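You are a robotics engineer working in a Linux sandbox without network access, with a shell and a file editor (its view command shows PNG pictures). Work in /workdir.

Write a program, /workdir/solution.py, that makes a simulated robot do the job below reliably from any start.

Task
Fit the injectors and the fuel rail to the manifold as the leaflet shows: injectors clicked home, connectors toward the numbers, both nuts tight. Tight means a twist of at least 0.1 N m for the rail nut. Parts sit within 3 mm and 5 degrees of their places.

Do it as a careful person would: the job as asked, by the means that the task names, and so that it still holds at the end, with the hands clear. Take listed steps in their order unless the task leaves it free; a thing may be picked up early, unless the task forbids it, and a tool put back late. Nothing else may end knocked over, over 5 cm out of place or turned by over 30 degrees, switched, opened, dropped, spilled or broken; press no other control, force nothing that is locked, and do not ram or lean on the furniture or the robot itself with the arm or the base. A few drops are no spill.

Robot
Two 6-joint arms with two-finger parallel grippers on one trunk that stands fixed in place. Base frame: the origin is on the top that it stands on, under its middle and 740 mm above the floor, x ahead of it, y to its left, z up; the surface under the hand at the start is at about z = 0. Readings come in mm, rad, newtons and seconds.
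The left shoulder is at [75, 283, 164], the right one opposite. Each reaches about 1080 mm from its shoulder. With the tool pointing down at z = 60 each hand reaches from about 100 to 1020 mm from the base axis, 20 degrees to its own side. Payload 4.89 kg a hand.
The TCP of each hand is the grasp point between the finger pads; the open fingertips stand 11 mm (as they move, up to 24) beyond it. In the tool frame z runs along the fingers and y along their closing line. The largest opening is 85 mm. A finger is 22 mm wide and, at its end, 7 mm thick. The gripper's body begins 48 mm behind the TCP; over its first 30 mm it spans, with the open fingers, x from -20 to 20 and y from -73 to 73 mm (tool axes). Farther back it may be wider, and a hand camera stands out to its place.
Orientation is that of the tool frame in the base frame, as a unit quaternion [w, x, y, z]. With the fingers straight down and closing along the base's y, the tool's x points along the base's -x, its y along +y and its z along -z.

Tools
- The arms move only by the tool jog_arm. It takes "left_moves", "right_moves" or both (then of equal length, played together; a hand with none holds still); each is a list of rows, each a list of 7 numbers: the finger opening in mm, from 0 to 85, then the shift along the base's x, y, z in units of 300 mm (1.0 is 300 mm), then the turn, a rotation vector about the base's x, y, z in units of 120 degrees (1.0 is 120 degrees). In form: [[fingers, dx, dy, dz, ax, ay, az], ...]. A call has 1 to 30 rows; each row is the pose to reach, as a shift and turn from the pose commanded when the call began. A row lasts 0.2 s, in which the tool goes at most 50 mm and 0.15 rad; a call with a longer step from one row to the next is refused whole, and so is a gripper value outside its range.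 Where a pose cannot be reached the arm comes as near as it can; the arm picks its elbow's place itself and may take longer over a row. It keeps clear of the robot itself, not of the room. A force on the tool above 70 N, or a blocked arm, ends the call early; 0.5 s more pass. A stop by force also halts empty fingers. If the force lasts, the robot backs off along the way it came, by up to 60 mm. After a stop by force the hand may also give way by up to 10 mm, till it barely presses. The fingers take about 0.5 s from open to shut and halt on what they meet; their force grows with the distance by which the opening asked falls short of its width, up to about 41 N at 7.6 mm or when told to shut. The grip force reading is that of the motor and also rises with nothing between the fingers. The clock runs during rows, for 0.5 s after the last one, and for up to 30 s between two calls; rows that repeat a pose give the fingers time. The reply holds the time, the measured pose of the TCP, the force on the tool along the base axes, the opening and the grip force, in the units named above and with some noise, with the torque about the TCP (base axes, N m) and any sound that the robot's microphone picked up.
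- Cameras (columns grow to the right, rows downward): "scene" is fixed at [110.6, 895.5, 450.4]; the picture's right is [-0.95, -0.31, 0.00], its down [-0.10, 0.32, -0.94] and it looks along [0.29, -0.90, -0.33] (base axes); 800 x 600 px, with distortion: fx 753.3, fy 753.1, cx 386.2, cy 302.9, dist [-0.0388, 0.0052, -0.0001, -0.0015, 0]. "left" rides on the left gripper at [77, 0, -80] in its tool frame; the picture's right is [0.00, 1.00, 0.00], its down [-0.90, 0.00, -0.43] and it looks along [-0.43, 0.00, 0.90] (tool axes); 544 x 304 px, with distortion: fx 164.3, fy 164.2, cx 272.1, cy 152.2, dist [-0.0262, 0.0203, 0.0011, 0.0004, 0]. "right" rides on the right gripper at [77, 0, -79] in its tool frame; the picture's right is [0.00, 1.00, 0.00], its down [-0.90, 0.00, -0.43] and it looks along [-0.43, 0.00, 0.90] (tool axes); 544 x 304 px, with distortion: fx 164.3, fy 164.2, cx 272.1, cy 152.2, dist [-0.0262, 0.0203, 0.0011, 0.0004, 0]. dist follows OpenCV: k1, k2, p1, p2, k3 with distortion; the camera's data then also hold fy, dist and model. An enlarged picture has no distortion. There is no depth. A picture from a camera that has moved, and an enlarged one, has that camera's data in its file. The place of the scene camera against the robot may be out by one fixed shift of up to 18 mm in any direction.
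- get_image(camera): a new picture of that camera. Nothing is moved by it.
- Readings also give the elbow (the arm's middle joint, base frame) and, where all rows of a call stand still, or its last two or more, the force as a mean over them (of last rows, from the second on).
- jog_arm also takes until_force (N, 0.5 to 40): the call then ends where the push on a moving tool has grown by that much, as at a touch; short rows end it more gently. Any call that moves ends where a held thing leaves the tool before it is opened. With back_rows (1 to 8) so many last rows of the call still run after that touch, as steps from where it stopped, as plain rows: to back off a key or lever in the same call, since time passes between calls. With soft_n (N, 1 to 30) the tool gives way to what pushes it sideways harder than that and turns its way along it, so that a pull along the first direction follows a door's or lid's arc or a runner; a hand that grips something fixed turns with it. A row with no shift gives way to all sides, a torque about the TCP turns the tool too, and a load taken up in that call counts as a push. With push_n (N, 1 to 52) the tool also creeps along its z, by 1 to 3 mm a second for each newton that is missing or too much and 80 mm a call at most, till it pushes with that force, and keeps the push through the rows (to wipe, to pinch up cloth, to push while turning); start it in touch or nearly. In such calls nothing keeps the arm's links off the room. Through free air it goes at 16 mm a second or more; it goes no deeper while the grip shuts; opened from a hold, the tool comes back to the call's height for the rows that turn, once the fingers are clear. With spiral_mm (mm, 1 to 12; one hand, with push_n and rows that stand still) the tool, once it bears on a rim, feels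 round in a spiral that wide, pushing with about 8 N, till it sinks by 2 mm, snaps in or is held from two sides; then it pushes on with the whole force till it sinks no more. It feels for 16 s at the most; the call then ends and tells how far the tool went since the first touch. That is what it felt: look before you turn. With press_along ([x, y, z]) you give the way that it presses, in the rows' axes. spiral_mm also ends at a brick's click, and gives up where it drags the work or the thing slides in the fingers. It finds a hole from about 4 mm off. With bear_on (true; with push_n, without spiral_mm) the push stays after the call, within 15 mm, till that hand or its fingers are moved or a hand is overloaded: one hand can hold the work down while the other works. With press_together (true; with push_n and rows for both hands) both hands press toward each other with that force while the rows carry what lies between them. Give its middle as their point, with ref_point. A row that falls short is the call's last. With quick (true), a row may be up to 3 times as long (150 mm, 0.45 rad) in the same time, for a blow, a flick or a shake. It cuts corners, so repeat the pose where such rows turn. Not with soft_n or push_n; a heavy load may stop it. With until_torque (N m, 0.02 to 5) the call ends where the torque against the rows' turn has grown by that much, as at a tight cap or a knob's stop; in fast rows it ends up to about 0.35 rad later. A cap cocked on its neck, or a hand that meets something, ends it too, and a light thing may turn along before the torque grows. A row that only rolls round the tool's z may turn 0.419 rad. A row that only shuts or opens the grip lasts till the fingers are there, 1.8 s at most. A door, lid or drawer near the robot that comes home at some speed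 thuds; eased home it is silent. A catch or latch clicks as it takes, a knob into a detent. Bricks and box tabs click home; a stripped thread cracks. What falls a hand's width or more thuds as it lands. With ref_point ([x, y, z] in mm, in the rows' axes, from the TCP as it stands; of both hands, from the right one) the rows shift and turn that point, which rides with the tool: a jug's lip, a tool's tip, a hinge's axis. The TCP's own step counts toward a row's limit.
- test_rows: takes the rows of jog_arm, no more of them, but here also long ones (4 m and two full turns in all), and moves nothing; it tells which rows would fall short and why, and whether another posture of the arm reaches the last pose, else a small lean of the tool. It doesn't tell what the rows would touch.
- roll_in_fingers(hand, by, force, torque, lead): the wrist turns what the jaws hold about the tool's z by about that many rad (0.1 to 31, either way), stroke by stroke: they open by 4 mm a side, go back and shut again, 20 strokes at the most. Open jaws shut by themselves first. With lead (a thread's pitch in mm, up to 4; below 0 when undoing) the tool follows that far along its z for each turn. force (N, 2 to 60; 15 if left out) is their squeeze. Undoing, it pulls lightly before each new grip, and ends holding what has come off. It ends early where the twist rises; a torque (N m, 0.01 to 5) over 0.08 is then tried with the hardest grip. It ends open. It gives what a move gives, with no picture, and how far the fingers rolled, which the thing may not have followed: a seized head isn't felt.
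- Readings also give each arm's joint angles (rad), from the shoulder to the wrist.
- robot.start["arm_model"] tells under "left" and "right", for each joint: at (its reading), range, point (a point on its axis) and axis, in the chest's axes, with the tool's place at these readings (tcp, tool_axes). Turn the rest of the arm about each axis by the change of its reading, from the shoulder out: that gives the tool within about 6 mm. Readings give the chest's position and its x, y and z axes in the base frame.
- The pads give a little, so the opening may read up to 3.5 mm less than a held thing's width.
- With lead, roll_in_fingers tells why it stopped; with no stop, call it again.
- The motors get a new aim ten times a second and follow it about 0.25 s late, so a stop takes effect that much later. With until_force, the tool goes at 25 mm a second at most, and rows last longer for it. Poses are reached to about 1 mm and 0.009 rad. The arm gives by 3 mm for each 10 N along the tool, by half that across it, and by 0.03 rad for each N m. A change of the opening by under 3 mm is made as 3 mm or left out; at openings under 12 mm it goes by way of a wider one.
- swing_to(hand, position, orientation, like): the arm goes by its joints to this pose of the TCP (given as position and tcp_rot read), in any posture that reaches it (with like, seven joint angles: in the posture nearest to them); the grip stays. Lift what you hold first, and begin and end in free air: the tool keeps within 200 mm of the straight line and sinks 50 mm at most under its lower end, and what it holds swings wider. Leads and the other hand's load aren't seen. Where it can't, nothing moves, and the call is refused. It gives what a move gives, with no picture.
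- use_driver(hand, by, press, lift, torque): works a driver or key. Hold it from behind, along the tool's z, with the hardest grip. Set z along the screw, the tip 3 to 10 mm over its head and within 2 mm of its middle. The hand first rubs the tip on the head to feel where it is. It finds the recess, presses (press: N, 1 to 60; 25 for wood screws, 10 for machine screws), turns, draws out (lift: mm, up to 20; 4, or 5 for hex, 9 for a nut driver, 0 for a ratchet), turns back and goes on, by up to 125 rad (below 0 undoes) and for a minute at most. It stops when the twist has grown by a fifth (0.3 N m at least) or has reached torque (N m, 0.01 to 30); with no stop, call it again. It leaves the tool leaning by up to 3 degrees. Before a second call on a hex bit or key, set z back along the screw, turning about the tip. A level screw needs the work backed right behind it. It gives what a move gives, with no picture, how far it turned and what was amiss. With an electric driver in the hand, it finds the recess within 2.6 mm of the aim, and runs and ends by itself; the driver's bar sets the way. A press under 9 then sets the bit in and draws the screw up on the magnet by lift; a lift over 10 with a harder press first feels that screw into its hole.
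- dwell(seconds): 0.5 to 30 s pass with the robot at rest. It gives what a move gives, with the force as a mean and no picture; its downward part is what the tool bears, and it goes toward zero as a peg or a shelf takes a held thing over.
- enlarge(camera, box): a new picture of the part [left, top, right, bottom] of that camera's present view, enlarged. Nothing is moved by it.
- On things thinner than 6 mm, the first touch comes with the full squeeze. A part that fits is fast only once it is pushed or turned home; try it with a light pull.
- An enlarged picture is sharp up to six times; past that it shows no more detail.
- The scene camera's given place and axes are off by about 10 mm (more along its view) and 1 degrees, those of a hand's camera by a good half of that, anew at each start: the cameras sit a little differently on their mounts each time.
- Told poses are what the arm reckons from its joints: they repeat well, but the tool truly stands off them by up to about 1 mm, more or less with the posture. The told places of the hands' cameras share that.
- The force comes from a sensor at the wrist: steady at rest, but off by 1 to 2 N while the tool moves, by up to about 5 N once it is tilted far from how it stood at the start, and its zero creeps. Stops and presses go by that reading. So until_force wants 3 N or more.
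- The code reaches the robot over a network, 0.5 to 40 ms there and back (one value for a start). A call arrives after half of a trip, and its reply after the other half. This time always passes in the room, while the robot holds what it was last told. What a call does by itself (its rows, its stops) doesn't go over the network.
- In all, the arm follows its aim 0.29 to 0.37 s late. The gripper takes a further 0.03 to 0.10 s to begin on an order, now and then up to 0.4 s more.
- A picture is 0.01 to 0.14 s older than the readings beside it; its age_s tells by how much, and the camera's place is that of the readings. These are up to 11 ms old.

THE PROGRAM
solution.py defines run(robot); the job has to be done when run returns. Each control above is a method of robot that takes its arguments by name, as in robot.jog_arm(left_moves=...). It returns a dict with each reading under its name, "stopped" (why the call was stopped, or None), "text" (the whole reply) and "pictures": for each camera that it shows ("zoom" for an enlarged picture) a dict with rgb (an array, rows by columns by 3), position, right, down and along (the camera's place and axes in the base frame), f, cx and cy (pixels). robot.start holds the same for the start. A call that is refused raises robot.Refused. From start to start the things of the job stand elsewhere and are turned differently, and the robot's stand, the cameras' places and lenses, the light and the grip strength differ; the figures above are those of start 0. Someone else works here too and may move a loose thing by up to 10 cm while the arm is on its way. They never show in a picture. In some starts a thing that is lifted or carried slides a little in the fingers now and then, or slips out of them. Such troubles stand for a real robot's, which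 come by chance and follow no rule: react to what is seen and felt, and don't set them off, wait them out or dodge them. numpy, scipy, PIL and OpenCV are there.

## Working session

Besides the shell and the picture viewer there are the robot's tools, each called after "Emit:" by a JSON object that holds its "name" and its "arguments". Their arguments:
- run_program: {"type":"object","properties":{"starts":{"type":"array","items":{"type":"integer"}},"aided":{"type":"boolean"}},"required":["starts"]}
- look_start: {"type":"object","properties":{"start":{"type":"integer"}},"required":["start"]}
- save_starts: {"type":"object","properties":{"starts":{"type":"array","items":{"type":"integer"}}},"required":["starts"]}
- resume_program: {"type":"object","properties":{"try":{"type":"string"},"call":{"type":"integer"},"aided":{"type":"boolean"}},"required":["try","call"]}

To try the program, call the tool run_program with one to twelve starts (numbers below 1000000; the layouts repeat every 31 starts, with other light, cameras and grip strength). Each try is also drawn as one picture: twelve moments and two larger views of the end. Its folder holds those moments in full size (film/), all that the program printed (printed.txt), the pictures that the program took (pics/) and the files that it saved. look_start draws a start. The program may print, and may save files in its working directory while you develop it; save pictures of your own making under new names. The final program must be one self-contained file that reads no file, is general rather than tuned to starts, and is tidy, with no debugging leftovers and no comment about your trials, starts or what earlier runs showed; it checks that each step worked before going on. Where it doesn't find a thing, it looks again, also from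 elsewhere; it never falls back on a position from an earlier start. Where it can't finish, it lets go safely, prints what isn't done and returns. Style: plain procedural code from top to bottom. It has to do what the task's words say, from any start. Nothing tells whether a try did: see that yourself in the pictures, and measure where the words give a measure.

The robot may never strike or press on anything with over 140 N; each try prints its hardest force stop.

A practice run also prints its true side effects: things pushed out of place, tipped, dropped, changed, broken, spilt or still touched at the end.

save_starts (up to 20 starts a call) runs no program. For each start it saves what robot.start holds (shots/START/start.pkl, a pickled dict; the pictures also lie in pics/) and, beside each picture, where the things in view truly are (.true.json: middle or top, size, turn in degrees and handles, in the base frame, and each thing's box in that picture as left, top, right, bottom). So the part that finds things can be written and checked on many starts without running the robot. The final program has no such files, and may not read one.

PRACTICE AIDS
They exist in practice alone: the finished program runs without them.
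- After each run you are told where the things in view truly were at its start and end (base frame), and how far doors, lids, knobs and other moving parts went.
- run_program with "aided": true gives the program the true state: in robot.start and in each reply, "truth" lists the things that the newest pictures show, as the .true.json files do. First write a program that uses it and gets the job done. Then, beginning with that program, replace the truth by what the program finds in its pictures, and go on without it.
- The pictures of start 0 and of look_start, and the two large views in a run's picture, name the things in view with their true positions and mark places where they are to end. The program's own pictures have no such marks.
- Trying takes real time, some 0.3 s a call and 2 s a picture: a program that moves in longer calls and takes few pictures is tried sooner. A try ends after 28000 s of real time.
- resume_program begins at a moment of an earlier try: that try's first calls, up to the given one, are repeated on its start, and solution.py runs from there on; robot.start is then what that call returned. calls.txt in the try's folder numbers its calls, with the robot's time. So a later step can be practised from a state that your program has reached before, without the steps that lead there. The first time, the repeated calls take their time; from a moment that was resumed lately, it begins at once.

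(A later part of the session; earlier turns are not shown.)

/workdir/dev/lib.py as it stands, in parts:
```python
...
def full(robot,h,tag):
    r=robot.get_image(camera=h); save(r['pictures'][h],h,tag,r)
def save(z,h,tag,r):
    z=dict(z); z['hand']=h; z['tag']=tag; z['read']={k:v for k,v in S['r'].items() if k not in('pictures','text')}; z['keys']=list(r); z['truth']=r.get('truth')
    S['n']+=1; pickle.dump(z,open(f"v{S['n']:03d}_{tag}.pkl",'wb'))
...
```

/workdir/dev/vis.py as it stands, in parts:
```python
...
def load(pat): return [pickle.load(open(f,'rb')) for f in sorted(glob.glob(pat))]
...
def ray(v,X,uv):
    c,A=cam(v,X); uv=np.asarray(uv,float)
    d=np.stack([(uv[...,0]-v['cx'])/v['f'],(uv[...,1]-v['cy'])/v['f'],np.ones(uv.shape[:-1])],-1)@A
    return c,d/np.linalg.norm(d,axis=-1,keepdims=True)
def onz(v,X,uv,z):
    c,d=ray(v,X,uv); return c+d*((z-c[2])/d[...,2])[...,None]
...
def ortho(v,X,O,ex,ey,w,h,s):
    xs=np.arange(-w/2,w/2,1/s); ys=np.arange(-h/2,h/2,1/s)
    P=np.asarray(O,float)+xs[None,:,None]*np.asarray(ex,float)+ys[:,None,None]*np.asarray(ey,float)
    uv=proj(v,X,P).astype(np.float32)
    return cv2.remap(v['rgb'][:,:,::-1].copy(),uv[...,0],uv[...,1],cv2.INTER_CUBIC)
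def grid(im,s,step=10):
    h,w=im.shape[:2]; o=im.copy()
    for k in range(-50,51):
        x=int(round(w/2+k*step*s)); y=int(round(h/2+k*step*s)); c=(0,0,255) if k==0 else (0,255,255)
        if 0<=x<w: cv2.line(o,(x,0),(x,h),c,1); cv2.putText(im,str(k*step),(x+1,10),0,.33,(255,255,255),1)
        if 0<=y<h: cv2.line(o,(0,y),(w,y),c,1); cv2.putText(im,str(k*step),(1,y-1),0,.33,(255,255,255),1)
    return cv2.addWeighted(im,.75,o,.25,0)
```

View /workdir/pics/a.png

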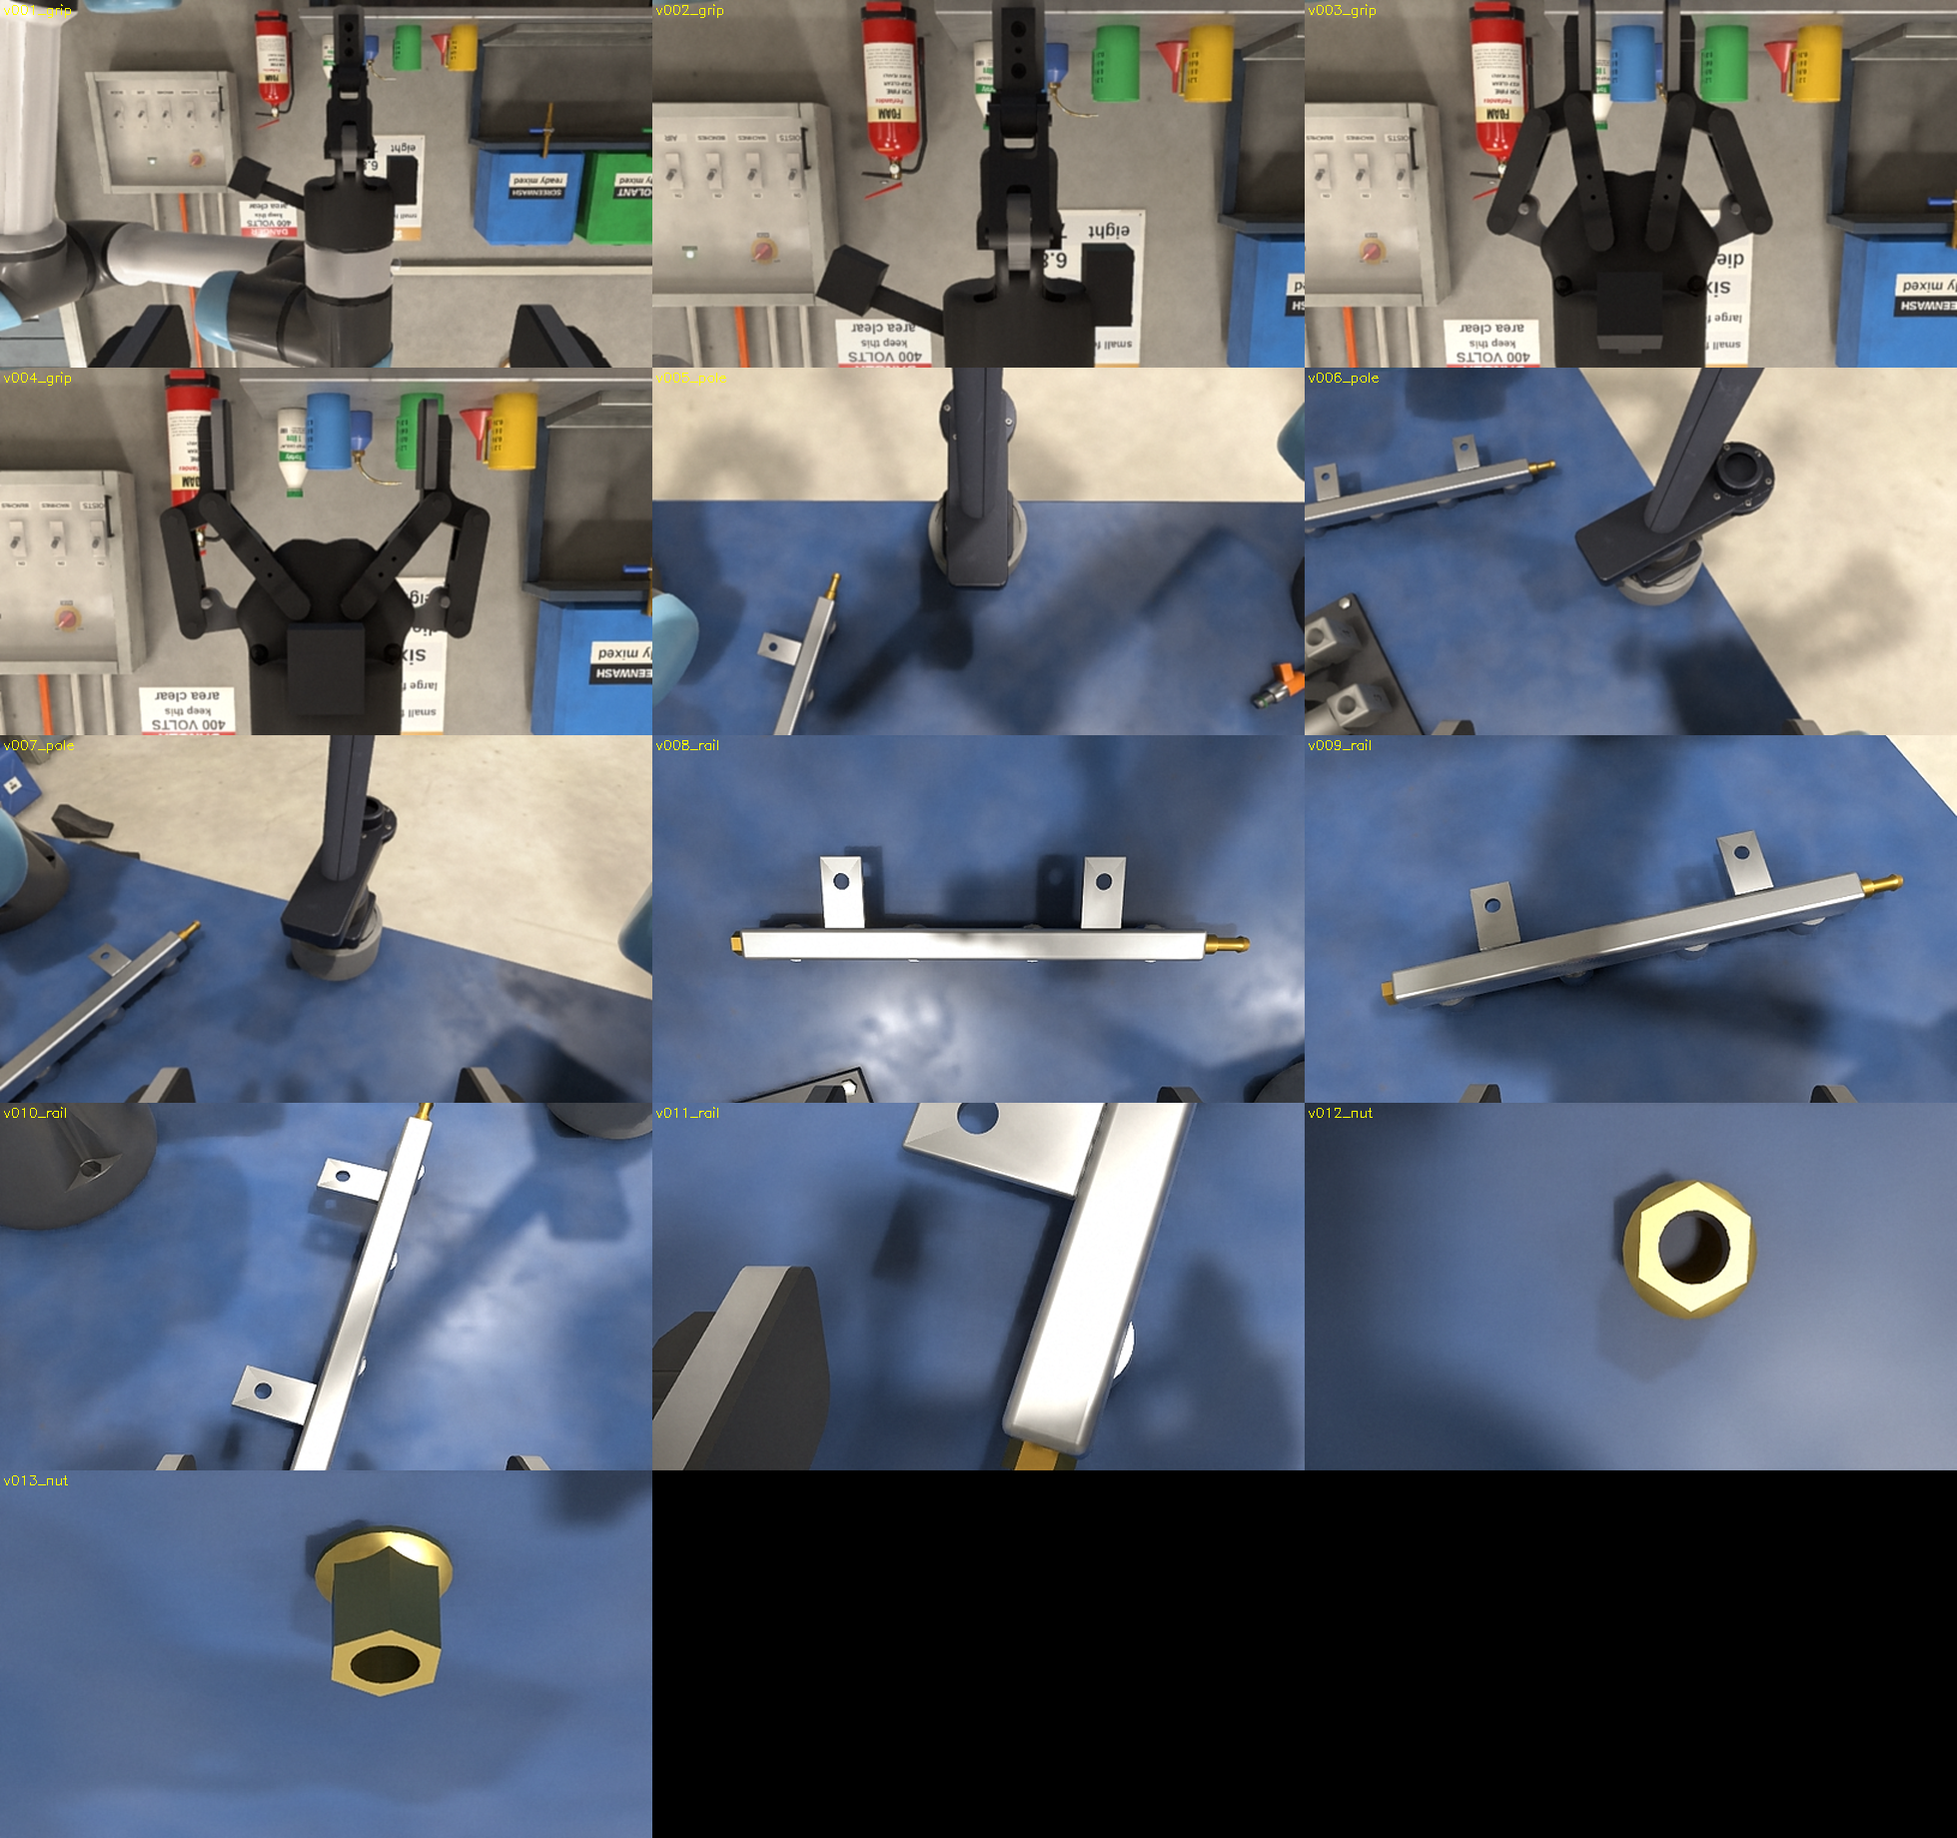

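```bash
cd /workdir; cat > dev/meas3.py <<'E'
import sys; sys.path.insert(0,'dev')
from vis import *
X=np.load('dev/XL0.npy'); V=load('runs/005_start0/v*grip.pkl')
ims=[]
for k,v in enumerate(V):
    q=v['read']['right_tcp_rot']; R=Rot.from_quat([*q[1:],q[0]]).as_matrix(); p=np.array(v['read']['right_position'])
    ex=R[:,0] if k<2 else R[:,1]
    im=ortho(v,X,p-R[:,2]*(100 if k==0 else 50),ex,R[:,2],*((480,360,1.5) if k==0 else (240,180,3)))
    im=(255*(im/255.)**0.6).astype(np.uint8)
    ims.append(grid(im,1.5 if k==0 else 3,20 if k==0 else 10))
cv2.imwrite('pics/a.png',np.vstack([np.hstack(ims[:2]),np.hstack(ims[2:])]))
V=load('runs/005_start0/v*pole.pkl')
def tri(pts):
    A=np.zeros((3,3)); b=np.zeros(3); rs=[]
    for k,uv in pts.items():
        c,d=ray(V[k],X,np.array(uv,float)); M=np.eye(3)-np.outer(d,d); A+=M; b+=M@c; rs.append((c,M))
    p=np.linalg.solve(A,b); return p.round(1),[round(float(np.linalg.norm(M@(p-c))),1) for c,M in rs]
O=[np.array([653,368]),np.array([1306,368]),np.array([0,736])]
for name,*ps in [('barR',(947,586),(1577,538),(283,906)),('barL',(1009,586),(1603,582),(346,922)),('polefoot',(978,516),(1655,528),(338,880)),('ring',None,(1743,467),(372,808))]:
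    print(name,*tri({k:(np.array(p)-O[k])/1.2 for k,p in enumerate(ps) if p}))
print(onz(V[0],X,(np.array([[928,540],[1029,540],[700,502],[1200,502]])-O[0])/1.2,35), onz(V[2],X,(np.array([[335,981],[295,960],[380,965]])-O[2])/1.2,0))
print(onz(V[0],X,(np.array([[700,502],[1200,502]])-O[0])/1.2,0))
# pole direction: plane through view 1 silhouette mid at top, intersect y=0
for k,p in ((1,(1725,370)),(2,(352,738))):
    c,d=ray(V[k],X,(np.array(p)-O[k])/1.2); print(c+d*(-c[1]/d[1]))
E
python3 dev/meas3.py
```

```text
barR [ 74.2 -20.6 119.8] [6.0, 5.9, 4.3]
barL [ 75.7  30.1 125.5] [4.9, 1.9, 3.5]
polefoot [  8.4   2.6 101.6] [2.7, 1.4, 2.0]
ring [-77.4   5.7 122.4] [3.2, 3.2]
[[   8.5940175   -51.42905481   35.        ]
 [   8.44467742   52.59672849   35.        ]
 [ -31.12244443 -287.48393592   35.        ]
 [ -31.9356246   230.00471472   35.        ]] [[ 46.64665438  16.83582823   0.        ]
 [ 35.37152179 -35.12285619   0.        ]
 [  9.12809775  57.2625002    0.        ]]
[[ -46.11602935 -308.75103346    0.        ]
 [ -46.98913054  246.86993298    0.        ]]
[-30.09299224   0.         246.51416505]
[-25.71341666   0.         201.46992567]
```

View /workdir/pics/a.png

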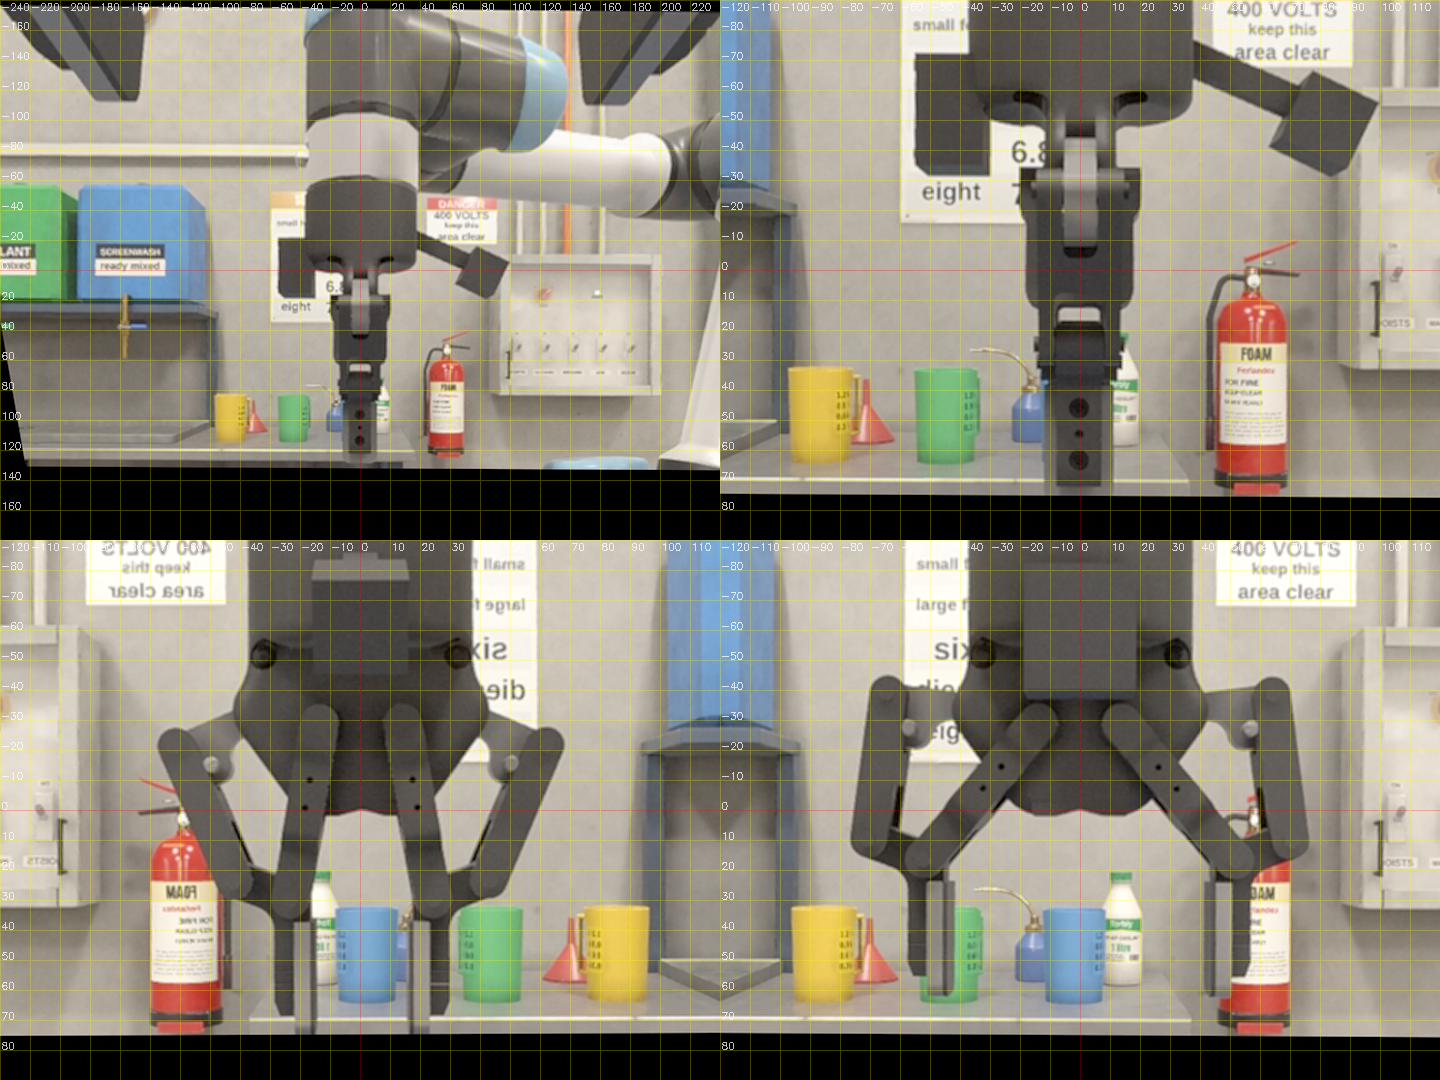

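```bash
cd /workdir; mkdir -p src; cat > src/10_shapes.py <<'E'
"""Fit four injectors, the fuel rail and its two nuts to the manifold.

Lengths are in mm, angles in rad. A pose is a 4 x 4 matrix in the base frame.
"""
import itertools

import cv2
import numpy as np
from scipy.ndimage import map_coordinates
from scipy.spatial import ConvexHull
from scipy.spatial.transform import Rotation

# ---------------------------------------------------------------- poses


def pose(at=(0, 0, 0), turn=(0, 0, 0)):
    """A pose from a position and a rotation vector or matrix."""
    result = np.eye(4)
    turn = np.asarray(turn, float)
    result[:3, :3] = turn if turn.ndim == 2 else cv2.Rodrigues(turn)[0]
    result[:3, 3] = at
    return result


def inverse(frame):
    return pose(-frame[:3, :3].T @ frame[:3, 3], frame[:3, :3].T)


def place(frame, points):
    return np.asarray(points, float) @ frame[:3, :3].T + frame[:3, 3]


def shifted(frame, by):
    return pose(by) @ frame


def unit(vector):
    return vector / (np.linalg.norm(vector, axis=-1, keepdims=True) + 1e-12)


def turn_between(start, end):
    return Rotation.from_matrix(end[:3, :3] @ start[:3, :3].T).as_rotvec()


def gap(a, b):
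    """Distance and angle between two poses."""
    return np.linalg.norm(a[:3, 3] - b[:3, 3]), np.linalg.norm(turn_between(a, b))


def heading(frame):
    return np.arctan2(frame[1, 0], frame[0, 0])


def level(x, y, yaw, z=0.0):
    return pose((x, y, z), (0, 0, yaw))


# ---------------------------------------------------------------- shapes: lists of convex pieces


def piece(points, cue="any"):
    """A convex piece; its cue tells by what its outline is known in a picture."""
    points = np.asarray(points, float)
    hull = ConvexHull(points)
    edges = []
    for a, others in enumerate(hull.neighbors):
        for corner, b in enumerate(others):
            normal_a, normal_b = hull.equations[a, :3], hull.equations[b, :3]
            if a < b and normal_a @ normal_b < 0.9999:
                edges.append([*points[np.delete(hull.simplices[a], corner)], normal_a, normal_b])
    return {"points": points, "planes": np.unique(hull.equations.round(5), axis=0),
            "edges": np.array(edges), "cue": cue, "solid": True}


def box(xs, ys, zs, cue="any", frame=np.eye(4)):
    return piece(place(frame, list(itertools.product(xs, ys, zs))), cue)


def lathe(profile, cue="any", frame=np.eye(4), sides=20):
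    """A round piece about z from pairs of height and radius."""
    angles = np.arange(sides) * 2 * np.pi / sides
    return piece(place(frame, [(r * np.cos(a), r * np.sin(a), z) for z, r in profile for a in angles]), cue)


def hole(x, y, z, radius, cue="any"):
    """The rim of a hole in a level face."""
    rim = lathe([(z - 1, radius), (z, radius)], cue, pose((x, y, 0)))
    edges = rim["edges"][(rim["edges"][:, :2, 2] > z - 0.1).all(1)]
    edges[:, 2:] = [(0, 0, 1), (0, 0, -1)]
    return dict(rim, edges=edges, solid=False)


ALONG_X = pose(turn=(0, np.pi / 2, 0))
ALONG_Y = pose(turn=(-np.pi / 2, 0, 0))

# Manifold: the origin is on the table under the middle of the bores, the numbers face along -x.
BORES = (114.0, 38.0, -38.0, -114.0)
BORE_TOP = 52.0
STUDS = ((36.0, 76.0), (36.0, -76.0))
POST_TOP, STUD_TOP = 126.0, 146.0
MANIFOLD = [box((-30, 94), (-164, 164), (0, 8)), box((62, 72), (-148, 148), (8, 68))]
for y in BORES:
    MANIFOLD += [box((-16, 16), (y - 15, y + 15), (8, BORE_TOP)), hole(0, y, BORE_TOP, 7.5),
                 lathe([(16, 18), (80, 18)], frame=shifted(ALONG_X, (0, y, 30)))]
for x, y in STUDS:
    MANIFOLD += [lathe([(8, 8), (POST_TOP, 8)], frame=pose((x, y, 0))),
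                 lathe([(POST_TOP, 3.8), (STUD_TOP, 3.8)], frame=pose((x, y, 0)))]
for x, y in itertools.product((-21, 85), (-155, 155)):
    MANIFOLD.append(lathe([(8, 5.3), (12, 5.3)], frame=pose((x, y, 0)), sides=12))

# Injector: z runs from the nozzle to the inlet, the connector points along x.
INJECTOR = [lathe([(-38, 4.6), (-36.4, 6), (-20, 6)], None),
            lathe([(-20, 9.5), (-4, 9.5)], None),
            lathe([(-4, 10), (16, 10), (20.3, 6.8)], "orange"),
            lathe([(20.3, 5.6), (36, 5.6), (38, 4.4)], None),
            lathe([(-32.3, 6.6), (-29.7, 6.6)], "green"),
            lathe([(29.7, 6.5), (32.3, 6.5)], "green"),
            box((-18, 0), (-7, 7), (-5.2, 5.2), "orange", pose((22.2, 0, 9.9), (0, -0.35, 0)))]

# Rail: the origin is under the middle of its cups, the tabs point along x.
RAIL_TOP = 34.0
RAIL = [box((-9, 9), (-141, 141), (16, RAIL_TOP)),
        lathe([(-167, 4), (-141, 4)], "brass", shifted(ALONG_Y, (0, 0, 25)), 10),
        lathe([(141, 7), (147, 7)], "brass", shifted(ALONG_Y, (0, 0, 25)), 10)]
for y in BORES:
    RAIL.append(lathe([(0, 11), (16, 11)], None, pose((0, y, 0)), 12))
for x, y in STUDS:
    RAIL += [box((9, 50), (y - 12, y + 12), (31, RAIL_TOP)), hole(x, y, RAIL_TOP, 5)]

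# Nut: the origin is under its flange, two corners lie on x.
NUT_TOP = 14.0
NUT = [lathe([(0, 9), (0.8, 9), (2.5, 6.5)], "brass"), lathe([(1, 7.5), (NUT_TOP, 7.5)], sides=6),
       hole(0, 0, NUT_TOP, 4.2)]

RACK = [box((-60, 60), (-60, 60), (0, 24))] + [hole(x, y, 24, 7.5) for x in (-36, 36) for y in (-36, 36)]

# Leaflet: the origin is under the middle of its front edge; the board leans back along x.
LEAFLET = [piece([(x, y, z) for y in (-210, 210) for x, z in ((0, 3), (3, 0), (143, 262), (140, 265))]),
           piece([(x, y, z) for y in (-210, 210) for x, z in ((4, 0), (193, 0), (143, 260))], None)]

MAST = [lathe([(0, 54), (100, 54)], sides=12), box((-115, 78), (-29, 29), (95, 127)),
        lathe([(0, 24), (900, 24)], frame=pose((10, 0, 100), (0, -0.27, 0)), sides=8)]


def fingertip(opening):
    """How far the fingertips stand beyond the TCP."""
    return np.sqrt(57.15 ** 2 - (opening / 2 - 6) ** 2) - 32.9


def gripper_shape(opening):
    half, tip = opening / 2, fingertip(opening)
    elbow = np.interp(opening, (0, 30, 85), (62, 68, 72))
    shape = [box((-20, 20), (-42, 42), (-98, -48)), lathe([(-190, 39), (-98, 39)], sides=10),
             box((37, 99), (-15, 15), (-125, -81))]
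    for side in (-1, 1):
        shape += [box((-11, 11), (side * half, side * (half + 7)), (tip - 38, tip)),
                  box((-8, 8), (side * (half + 7), side * (half + 14)), (tip - 40, tip - 6)),
                  piece([(x, side * y, z) for width, y, z in
                         ((14, half + 1, tip - 39), (14, half + 14, tip - 37), (14, half + 33, tip - 44),
                          (20, elbow, -70), (20, elbow, -90), (20, 8, -80), (20, half + 1, tip - 50))
                         for x in (-width, width)])]
    return shape


E
cat > src/20_vision.py <<'E'
# ---------------------------------------------------------------- pictures

# For each hand, the true camera in the frame of the camera that the robot tells.
mounts = {"left": np.eye(4), "right": np.eye(4)}


def make_view(picture, hand, cover):
    """A picture with its colour maps; cover lists the shapes and poses that may hide things in it."""
    rgb = cv2.GaussianBlur(picture["rgb"].astype(np.float32), (0, 0), 0.8)
    red, green, blue = np.moveaxis(rgb / (rgb.sum(2, keepdims=True) + 25), 2, 0)
    maps = {"any": np.log(rgb + 25),
            "orange": np.clip(np.minimum(red - green, (red - blue) / 1.6) / 0.2, 0, 1)[..., None],
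            "green": np.clip((green - np.maximum(red, blue) + 0.02) / 0.12, 0, 1)[..., None],
            "brass": np.clip((np.minimum(red, green) - blue + 0.04) / 0.16, 0, 1)[..., None]}
    u, _, vt = np.linalg.svd(np.array([picture["right"], picture["down"], picture["along"]], float).T)
    return {"maps": maps, "hand": hand, "cover": cover, "told": pose(picture["position"], u @ vt),
            "f": picture["f"], "centre": np.array([picture["cx"], picture["cy"]]),
            "size": np.array(rgb.shape[1::-1])}


def camera_of(view):
    return view["told"] @ mounts[view["hand"]]


def project(view, points, camera=None):
    local = place(inverse(camera_of(view) if camera is None else camera), points)
    return view["centre"] + view["f"] * local[..., :2] / np.maximum(local[..., 2:], 1e-3)


def on_level(view, pixel, height):
    """The point at this height that a pixel shows."""
    camera = camera_of(view)
    ray = camera[:3, :3] @ np.append((np.asarray(pixel) - view["centre"]) / view["f"], 1)
    return camera[:3, 3] + ray * (height - camera[2, 3]) / min(ray[2], -1e-3)


def in_picture(view, pixels, border=2):
    return ((pixels > border) & (pixels < view["size"] - 1 - border)).all(-1)


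def behind(part, eye, points, margin):
    """Which points a piece, grown by the margin, hides from the eye."""
    planes = part["planes"]
    at_eye = planes[:, :3] @ eye + planes[:, 3] - margin
    at_end = points @ planes[:, :3].T + planes[:, 3] - margin
    cross = at_eye / np.where(at_eye == at_end, 1e-9, at_eye - at_end)
    enters = np.where((at_eye > 0) & (at_end <= 0), cross, 0).max(1)
    leaves = np.where((at_eye <= 0) & (at_end > 0), cross, 1).min(1)
    return (enters < leaves) & ~((at_eye > 0) & (at_end > 0)).any(1)


def hidden(cover, eye, points, margin=1.5):
    result = np.zeros(len(points), bool)
    for shape, frame in cover:
        local_eye, local = place(inverse(frame), eye), place(inverse(frame), points)
        for part in shape:
            if part["solid"]:
                result |= behind(part, local_eye, local, margin)
    return result


def outline(shape, frame, view, spacing=4.0):
    """The visible edge points of a shape, in its own frame, with their directions, outsides and cues."""
    eye = place(inverse(frame), camera_of(view)[:3, 3])
    step = spacing * np.linalg.norm(eye) / view["f"]
    found = []
    for part in shape:
        if part["cue"] is None:
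            continue
        start, end, normal_a, normal_b = np.moveaxis(part["edges"], 1, 0)
        facing_a, facing_b = (((eye - start) * n).sum(1) > 0 for n in (normal_a, normal_b))
        drawn = facing_a != facing_b
        if part["cue"] == "any":
            drawn |= facing_a & facing_b & ((normal_a * normal_b).sum(1) < 0.3)
        elif part["cue"] != "brass":
            drawn |= facing_a & facing_b & (np.maximum(abs(normal_a[:, 2]), abs(normal_b[:, 2])) > 0.99)
        start, span = start[drawn], (end - start)[drawn]
        length = np.linalg.norm(span, axis=1)
        ends = np.cumsum(length)
        if not len(ends):
            continue
        walked = np.arange(step / 2, ends[-1], step)
        edge = np.searchsorted(ends, walked)
        points = start[edge] + span[edge] * (1 - (ends[edge] - walked) / length[edge])[:, None]
        seen = in_picture(view, project(view, place(frame, points)), 4)
        for other in shape:
            if other is not part and other["solid"]:
                seen &= ~behind(other, eye, points, -0.15)
                if other["cue"] == part["cue"] == "orange":
                    seen &= ~behind(other, eye, eye + (points - eye) * 2, 0.3)
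        found.append((points[seen], unit(span[edge][seen]), np.tile(part["points"].mean(0), (seen.sum(), 1)),
                      np.full(seen.sum(), part["cue"], "U6")))
    points, ways, middles, cues = (np.concatenate(column) for column in zip(*found))
    seen = ~hidden(view["cover"], camera_of(view)[:3, 3], place(frame, points))
    points, ways, middles, cues = points[seen], ways[seen], middles[seen], cues[seen]
    pixels = project(view, place(frame, points))
    along = unit(project(view, place(frame, points + ways * 0.1)) - pixels)
    normals = along[:, ::-1] * (1, -1)
    normals *= np.where(((pixels - project(view, place(frame, middles))) * normals).sum(1) < 0, -1, 1)[:, None]
    return points, pixels, normals, cues


def seek_edges(view, pixels, normals, cues, reach):
    """Looks across each expected edge; gives the offsets of the edges found and their weights."""
    steps = np.arange(-reach - 1, reach + 1.01, 0.5)
    offsets, weights = np.zeros(len(pixels)), np.zeros(len(pixels))
    for cue in set(cues):
        own = cues == cue
        spots = pixels[own, None, None] + normals[own, None, None] * steps[:, None, None]
        spots = (spots + (normals[own, ::-1] * (1, -1))[:, None, None] * np.array([[-1.2], [0], [1.2]]))[..., ::-1]
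        profile = np.stack([map_coordinates(layer, np.moveaxis(spots, -1, 0), order=1, mode="nearest").mean(2)
                            for layer in np.moveaxis(view["maps"][cue], 2, 0)], -1)
        fall = profile[:, :-2] - profile[:, 2:]
        strength = np.linalg.norm(fall, axis=2) if cue == "any" else fall[..., 0]
        before, middle, after = strength[:, :-2], strength[:, 1:-1], strength[:, 2:]
        peaks = np.where((middle >= before) & (middle > after), np.maximum(middle, 0), 0)
        best = (np.sqrt(peaks) * np.exp(-(steps[2:-2] / (1.3 * reach)) ** 2)).argmax(1)
        pick = np.arange(len(best)), best
        bend = np.minimum(before[pick] - 2 * middle[pick] + after[pick], -1e-6)
        offsets[own] = steps[2:-2][best] + np.clip(0.25 * (before[pick] - after[pick]) / bend, -0.5, 0.5)
        weights[own] = np.clip((peaks[pick] - 0.025) / 0.08, 0, 1)
    return offsets, weights


ON_TABLE = np.array([30, 30, 1e-3, 1e-6, 1e-6, 0.5])
FREE = np.array([30, 30, 30, 0.5, 0.5, 0.5])
MOUNT_SPREAD = np.array([6, 6, 6, 0.015, 0.015, 0.015])


def fit(shape, frame, views, spread=FREE, reaches=(8, 5, 3, 2, 2), with_mount=False):
    """Moves a shape until its outline lies on the edges in the views.

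    spread tells how far the pose may be off along and about the shape's own axes. With with_mount the
    camera's mount is adjusted too. Gives the pose and the share of the outline that lies on an edge.
    """
    hand = views[0]["hand"]
    spread = np.concatenate([spread, MOUNT_SPREAD]) if with_mount else np.asarray(spread, float)
    first_mount, change, share = mounts[hand], np.zeros(len(spread)), 0.0

    def poses(values):
        mount = first_mount @ pose(values[6:9], values[9:]) if with_mount else None
        return frame @ pose(values[:3], values[3:6]), mount

    def misses(values, matches):
        moved, mount = poses(values)
        return np.concatenate([
            ((project(view, place(moved, points), view["told"] @ mount if with_mount else None) - pixels)
             * normals).sum(1) - offsets for view, points, pixels, normals, offsets, _ in matches])

    for reach in reaches:
        matches = []
        for view in views:
            points, pixels, normals, cues = outline(shape, poses(change)[0], view)
            matches.append((view, points, pixels, normals, *seek_edges(view, pixels, normals, cues, reach)))
        found = np.concatenate([match[-1] for match in matches])
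        if len(found) < 12:
            return frame, 0.0
        miss = misses(change, matches)
        slopes = np.stack([(misses(change + nudge, matches) - miss) / 1e-4 for nudge in np.eye(len(change)) * 1e-4], 1)
        step = np.zeros(len(change))
        for width in reach * np.array([0.8, 0.5, 0.35, 0.35, 0.35]):
            weight = found / (1 + ((miss + slopes @ step) / width) ** 2) ** 2 / 4
            step = -np.linalg.solve(slopes.T * weight @ slopes + np.diag(spread ** -2),
                                    slopes.T * weight @ miss + change / spread ** 2)
        change += step
        share = float(np.mean(found * (abs(miss + slopes @ step) < 1.3)))
        if with_mount:
            mounts[hand] = poses(change)[1]
    return poses(change)[0], share


def edge_field(layers, blur):
    """Edge directions as doubled angles, nearly free of contrast."""
    dx, dy = (cv2.Sobel(layers, cv2.CV_32F, *order).reshape(layers.shape) / 8 for order in ((1, 0), (0, 1)))
    field = np.stack([(dx * dx - dy * dy).sum(2), 2 * (dx * dy).sum(2)], -1)
    return cv2.GaussianBlur(field / ((dx * dx + dy * dy).sum(2, keepdims=True) + 0.04 ** 2), (0, 0), blur)


def slide(shape, frame, view, reach, turns=(0.0,)):
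    """Tries shifts of a shape across the picture, at these turns about the vertical; gives the best pose."""
    camera = camera_of(view)
    scale = view["f"] / place(inverse(camera), frame[:3, 3])[2]
    span = int(reach * scale)
    field = np.pad(edge_field(view["maps"]["any"], 1.5), ((span, span), (span, span), (0, 0)))
    best = (-np.inf, frame)
    for turn in turns:
        turned = pose(frame[:3, 3], pose(turn=(0, 0, turn))[:3, :3] @ frame[:3, :3])
        _, pixels, normals, _ = outline(shape, turned, view, 6)
        score = np.zeros((2 * span + 1, 2 * span + 1), np.float32)
        for (column, row), (nx, ny) in zip(pixels.round().astype(int), normals):
            score += field[row:row + 2 * span + 1, column:column + 2 * span + 1] @ np.float32([nx * nx - ny * ny, 2 * nx * ny])
        row, column = np.unravel_index(score.argmax(), score.shape)
        if score.max() > best[0]:
            best = (score.max(), shifted(turned, camera[:3, :2] @ [column - span, row - span] / scale))
    return best[1]


E
cat > dev/off.py <<'E'
import sys, glob, pickle
exec(''.join(open(f).read() for f in sorted(glob.glob('/workdir/src/[12]*.py'))))
def loadv(pat):
    out=[]
    for f in sorted(glob.glob(pat)):
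        z=pickle.load(open(f,'rb')); h=z['hand']; q=z['read'][h+'_tcp_rot']
        T=pose(z['read'][h+'_position'],Rotation.from_quat([*q[1:],q[0]]).as_matrix())
        v=make_view(z,h,[(gripper_shape(z['read'][h+'_opening']),T)]); v['rgb']=z['rgb']; out.append(v)
    return out
def overlay(v,items,sc=2):
    im=cv2.resize(v['rgb'][:,:,::-1],None,fx=sc,fy=sc,interpolation=cv2.INTER_CUBIC)
    for shape,T in items:
        P,px,n,c=outline(shape,T,v); o,w=seek_edges(v,px,n,c,2)
        for p,oo,ww in zip(px,o,w):
            cv2.circle(im,tuple(((p+.5)*sc*16-8).round().astype(int)),16,(0,255,0) if ww>.5 and abs(oo)<1.3 else (0,0,255),-1,cv2.LINE_AA,4)
    return im
def sheet(ims,cols,out='pics/a.png'):
    H=max(i.shape[0] for i in ims); W=max(i.shape[1] for i in ims); rows=(len(ims)+cols-1)//cols
    o=np.zeros((rows*H,cols*W,3),np.uint8)
    for k,i in enumerate(ims):
        r,c=divmod(k,cols); o[r*H:r*H+i.shape[0],c*W:c*W+i.shape[1]]=i
    cv2.imwrite('/workdir/'+out,o)
def six(T): return np.r_[T[:3,3].round(2),np.degrees(Rotation.from_matrix(T[:3,:3]).as_rotvec()).round(2)]
np.set_printoptions(suppress=True,linewidth=200)
E
cat > dev/t1.py <<'E'
exec(open('/workdir/dev/off.py').read())
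import time
X=np.load('dev/XL0.npy'); mounts['left']=pose(X[:3],X[3:]); print(six(mounts['left']))
V=loadv('runs/004_start0/v*man.pkl'); L=[v for v in V if v['hand']=='left']; R=[v for v in V if v['hand']=='right']
t=time.time(); T,s=fit(MANIFOLD,level(335.5,30,0),L,ON_TABLE); print(six(T),s,time.time()-t)
sheet([overlay(v,[(MANIFOLD,T)],1.7) for v in L+L[:0]],2)
T2,s=fit(MANIFOLD,T,L,ON_TABLE,with_mount=True); print(six(T2),s,six(mounts['left']))
for v in R:
    Ts=slide(MANIFOLD,T,v,20); Tv,s=fit(MANIFOLD,Ts,[v]); print(six(Ts),six(Tv),s, six(inverse(v['told'])@T@inverse(Tv)@v['told']))
mounts['right']=inverse(v['told'])@T@inverse(Tv)@v['told']
T2,s=fit(MANIFOLD,T,R,ON_TABLE,with_mount=True); print(six(T2),s,six(mounts['right']))
np.save('dev/XR0.npy',mounts['right'])
E
python3 dev/t1.py
```

```text
[ 0.43  3.5  -3.64 -0.65  0.03  0.05]
[335.5  30.    0.    0.    0.    0. ] 0.0 0.11115789413452148
[335.5  30.    0.    0.    0.    0. ] 0.0 [ 0.43  3.5  -3.64 -0.65  0.03  0.05]
[326.62  36.59  -2.13   0.     0.     0.  ] [328.03  37.53 -14.15   0.45   0.42  -0.13] 0.6402983849550518 [ -4.55   7.91 -12.88  -0.42  -0.41  -0.23]
[323.41  10.77 -15.04   0.     0.     0.  ] [323.41  10.77 -15.04   0.     0.     0.  ] 0.0 [19.26 19.26 -0.    0.    0.    0.  ]
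[326.58  27.    -6.07   0.     0.     0.  ] [329.2   30.82 -13.29   0.12  -0.68  -0.06] 0.6632528019509055 [-9.13 12.94 -7.19  0.45  0.44  0.3 ]
[311.45  33.04 -12.63   0.     0.     0.  ] [311.45  33.04 -12.63   0.     0.     0.  ] 0.0 [19.33 19.33 -0.    0.    0.    0.  ]
[334.21  30.79   0.    -0.     0.    -0.63] 0.19055199176249893 [17.93  8.68  1.91 -1.64  0.12  0.53]
```

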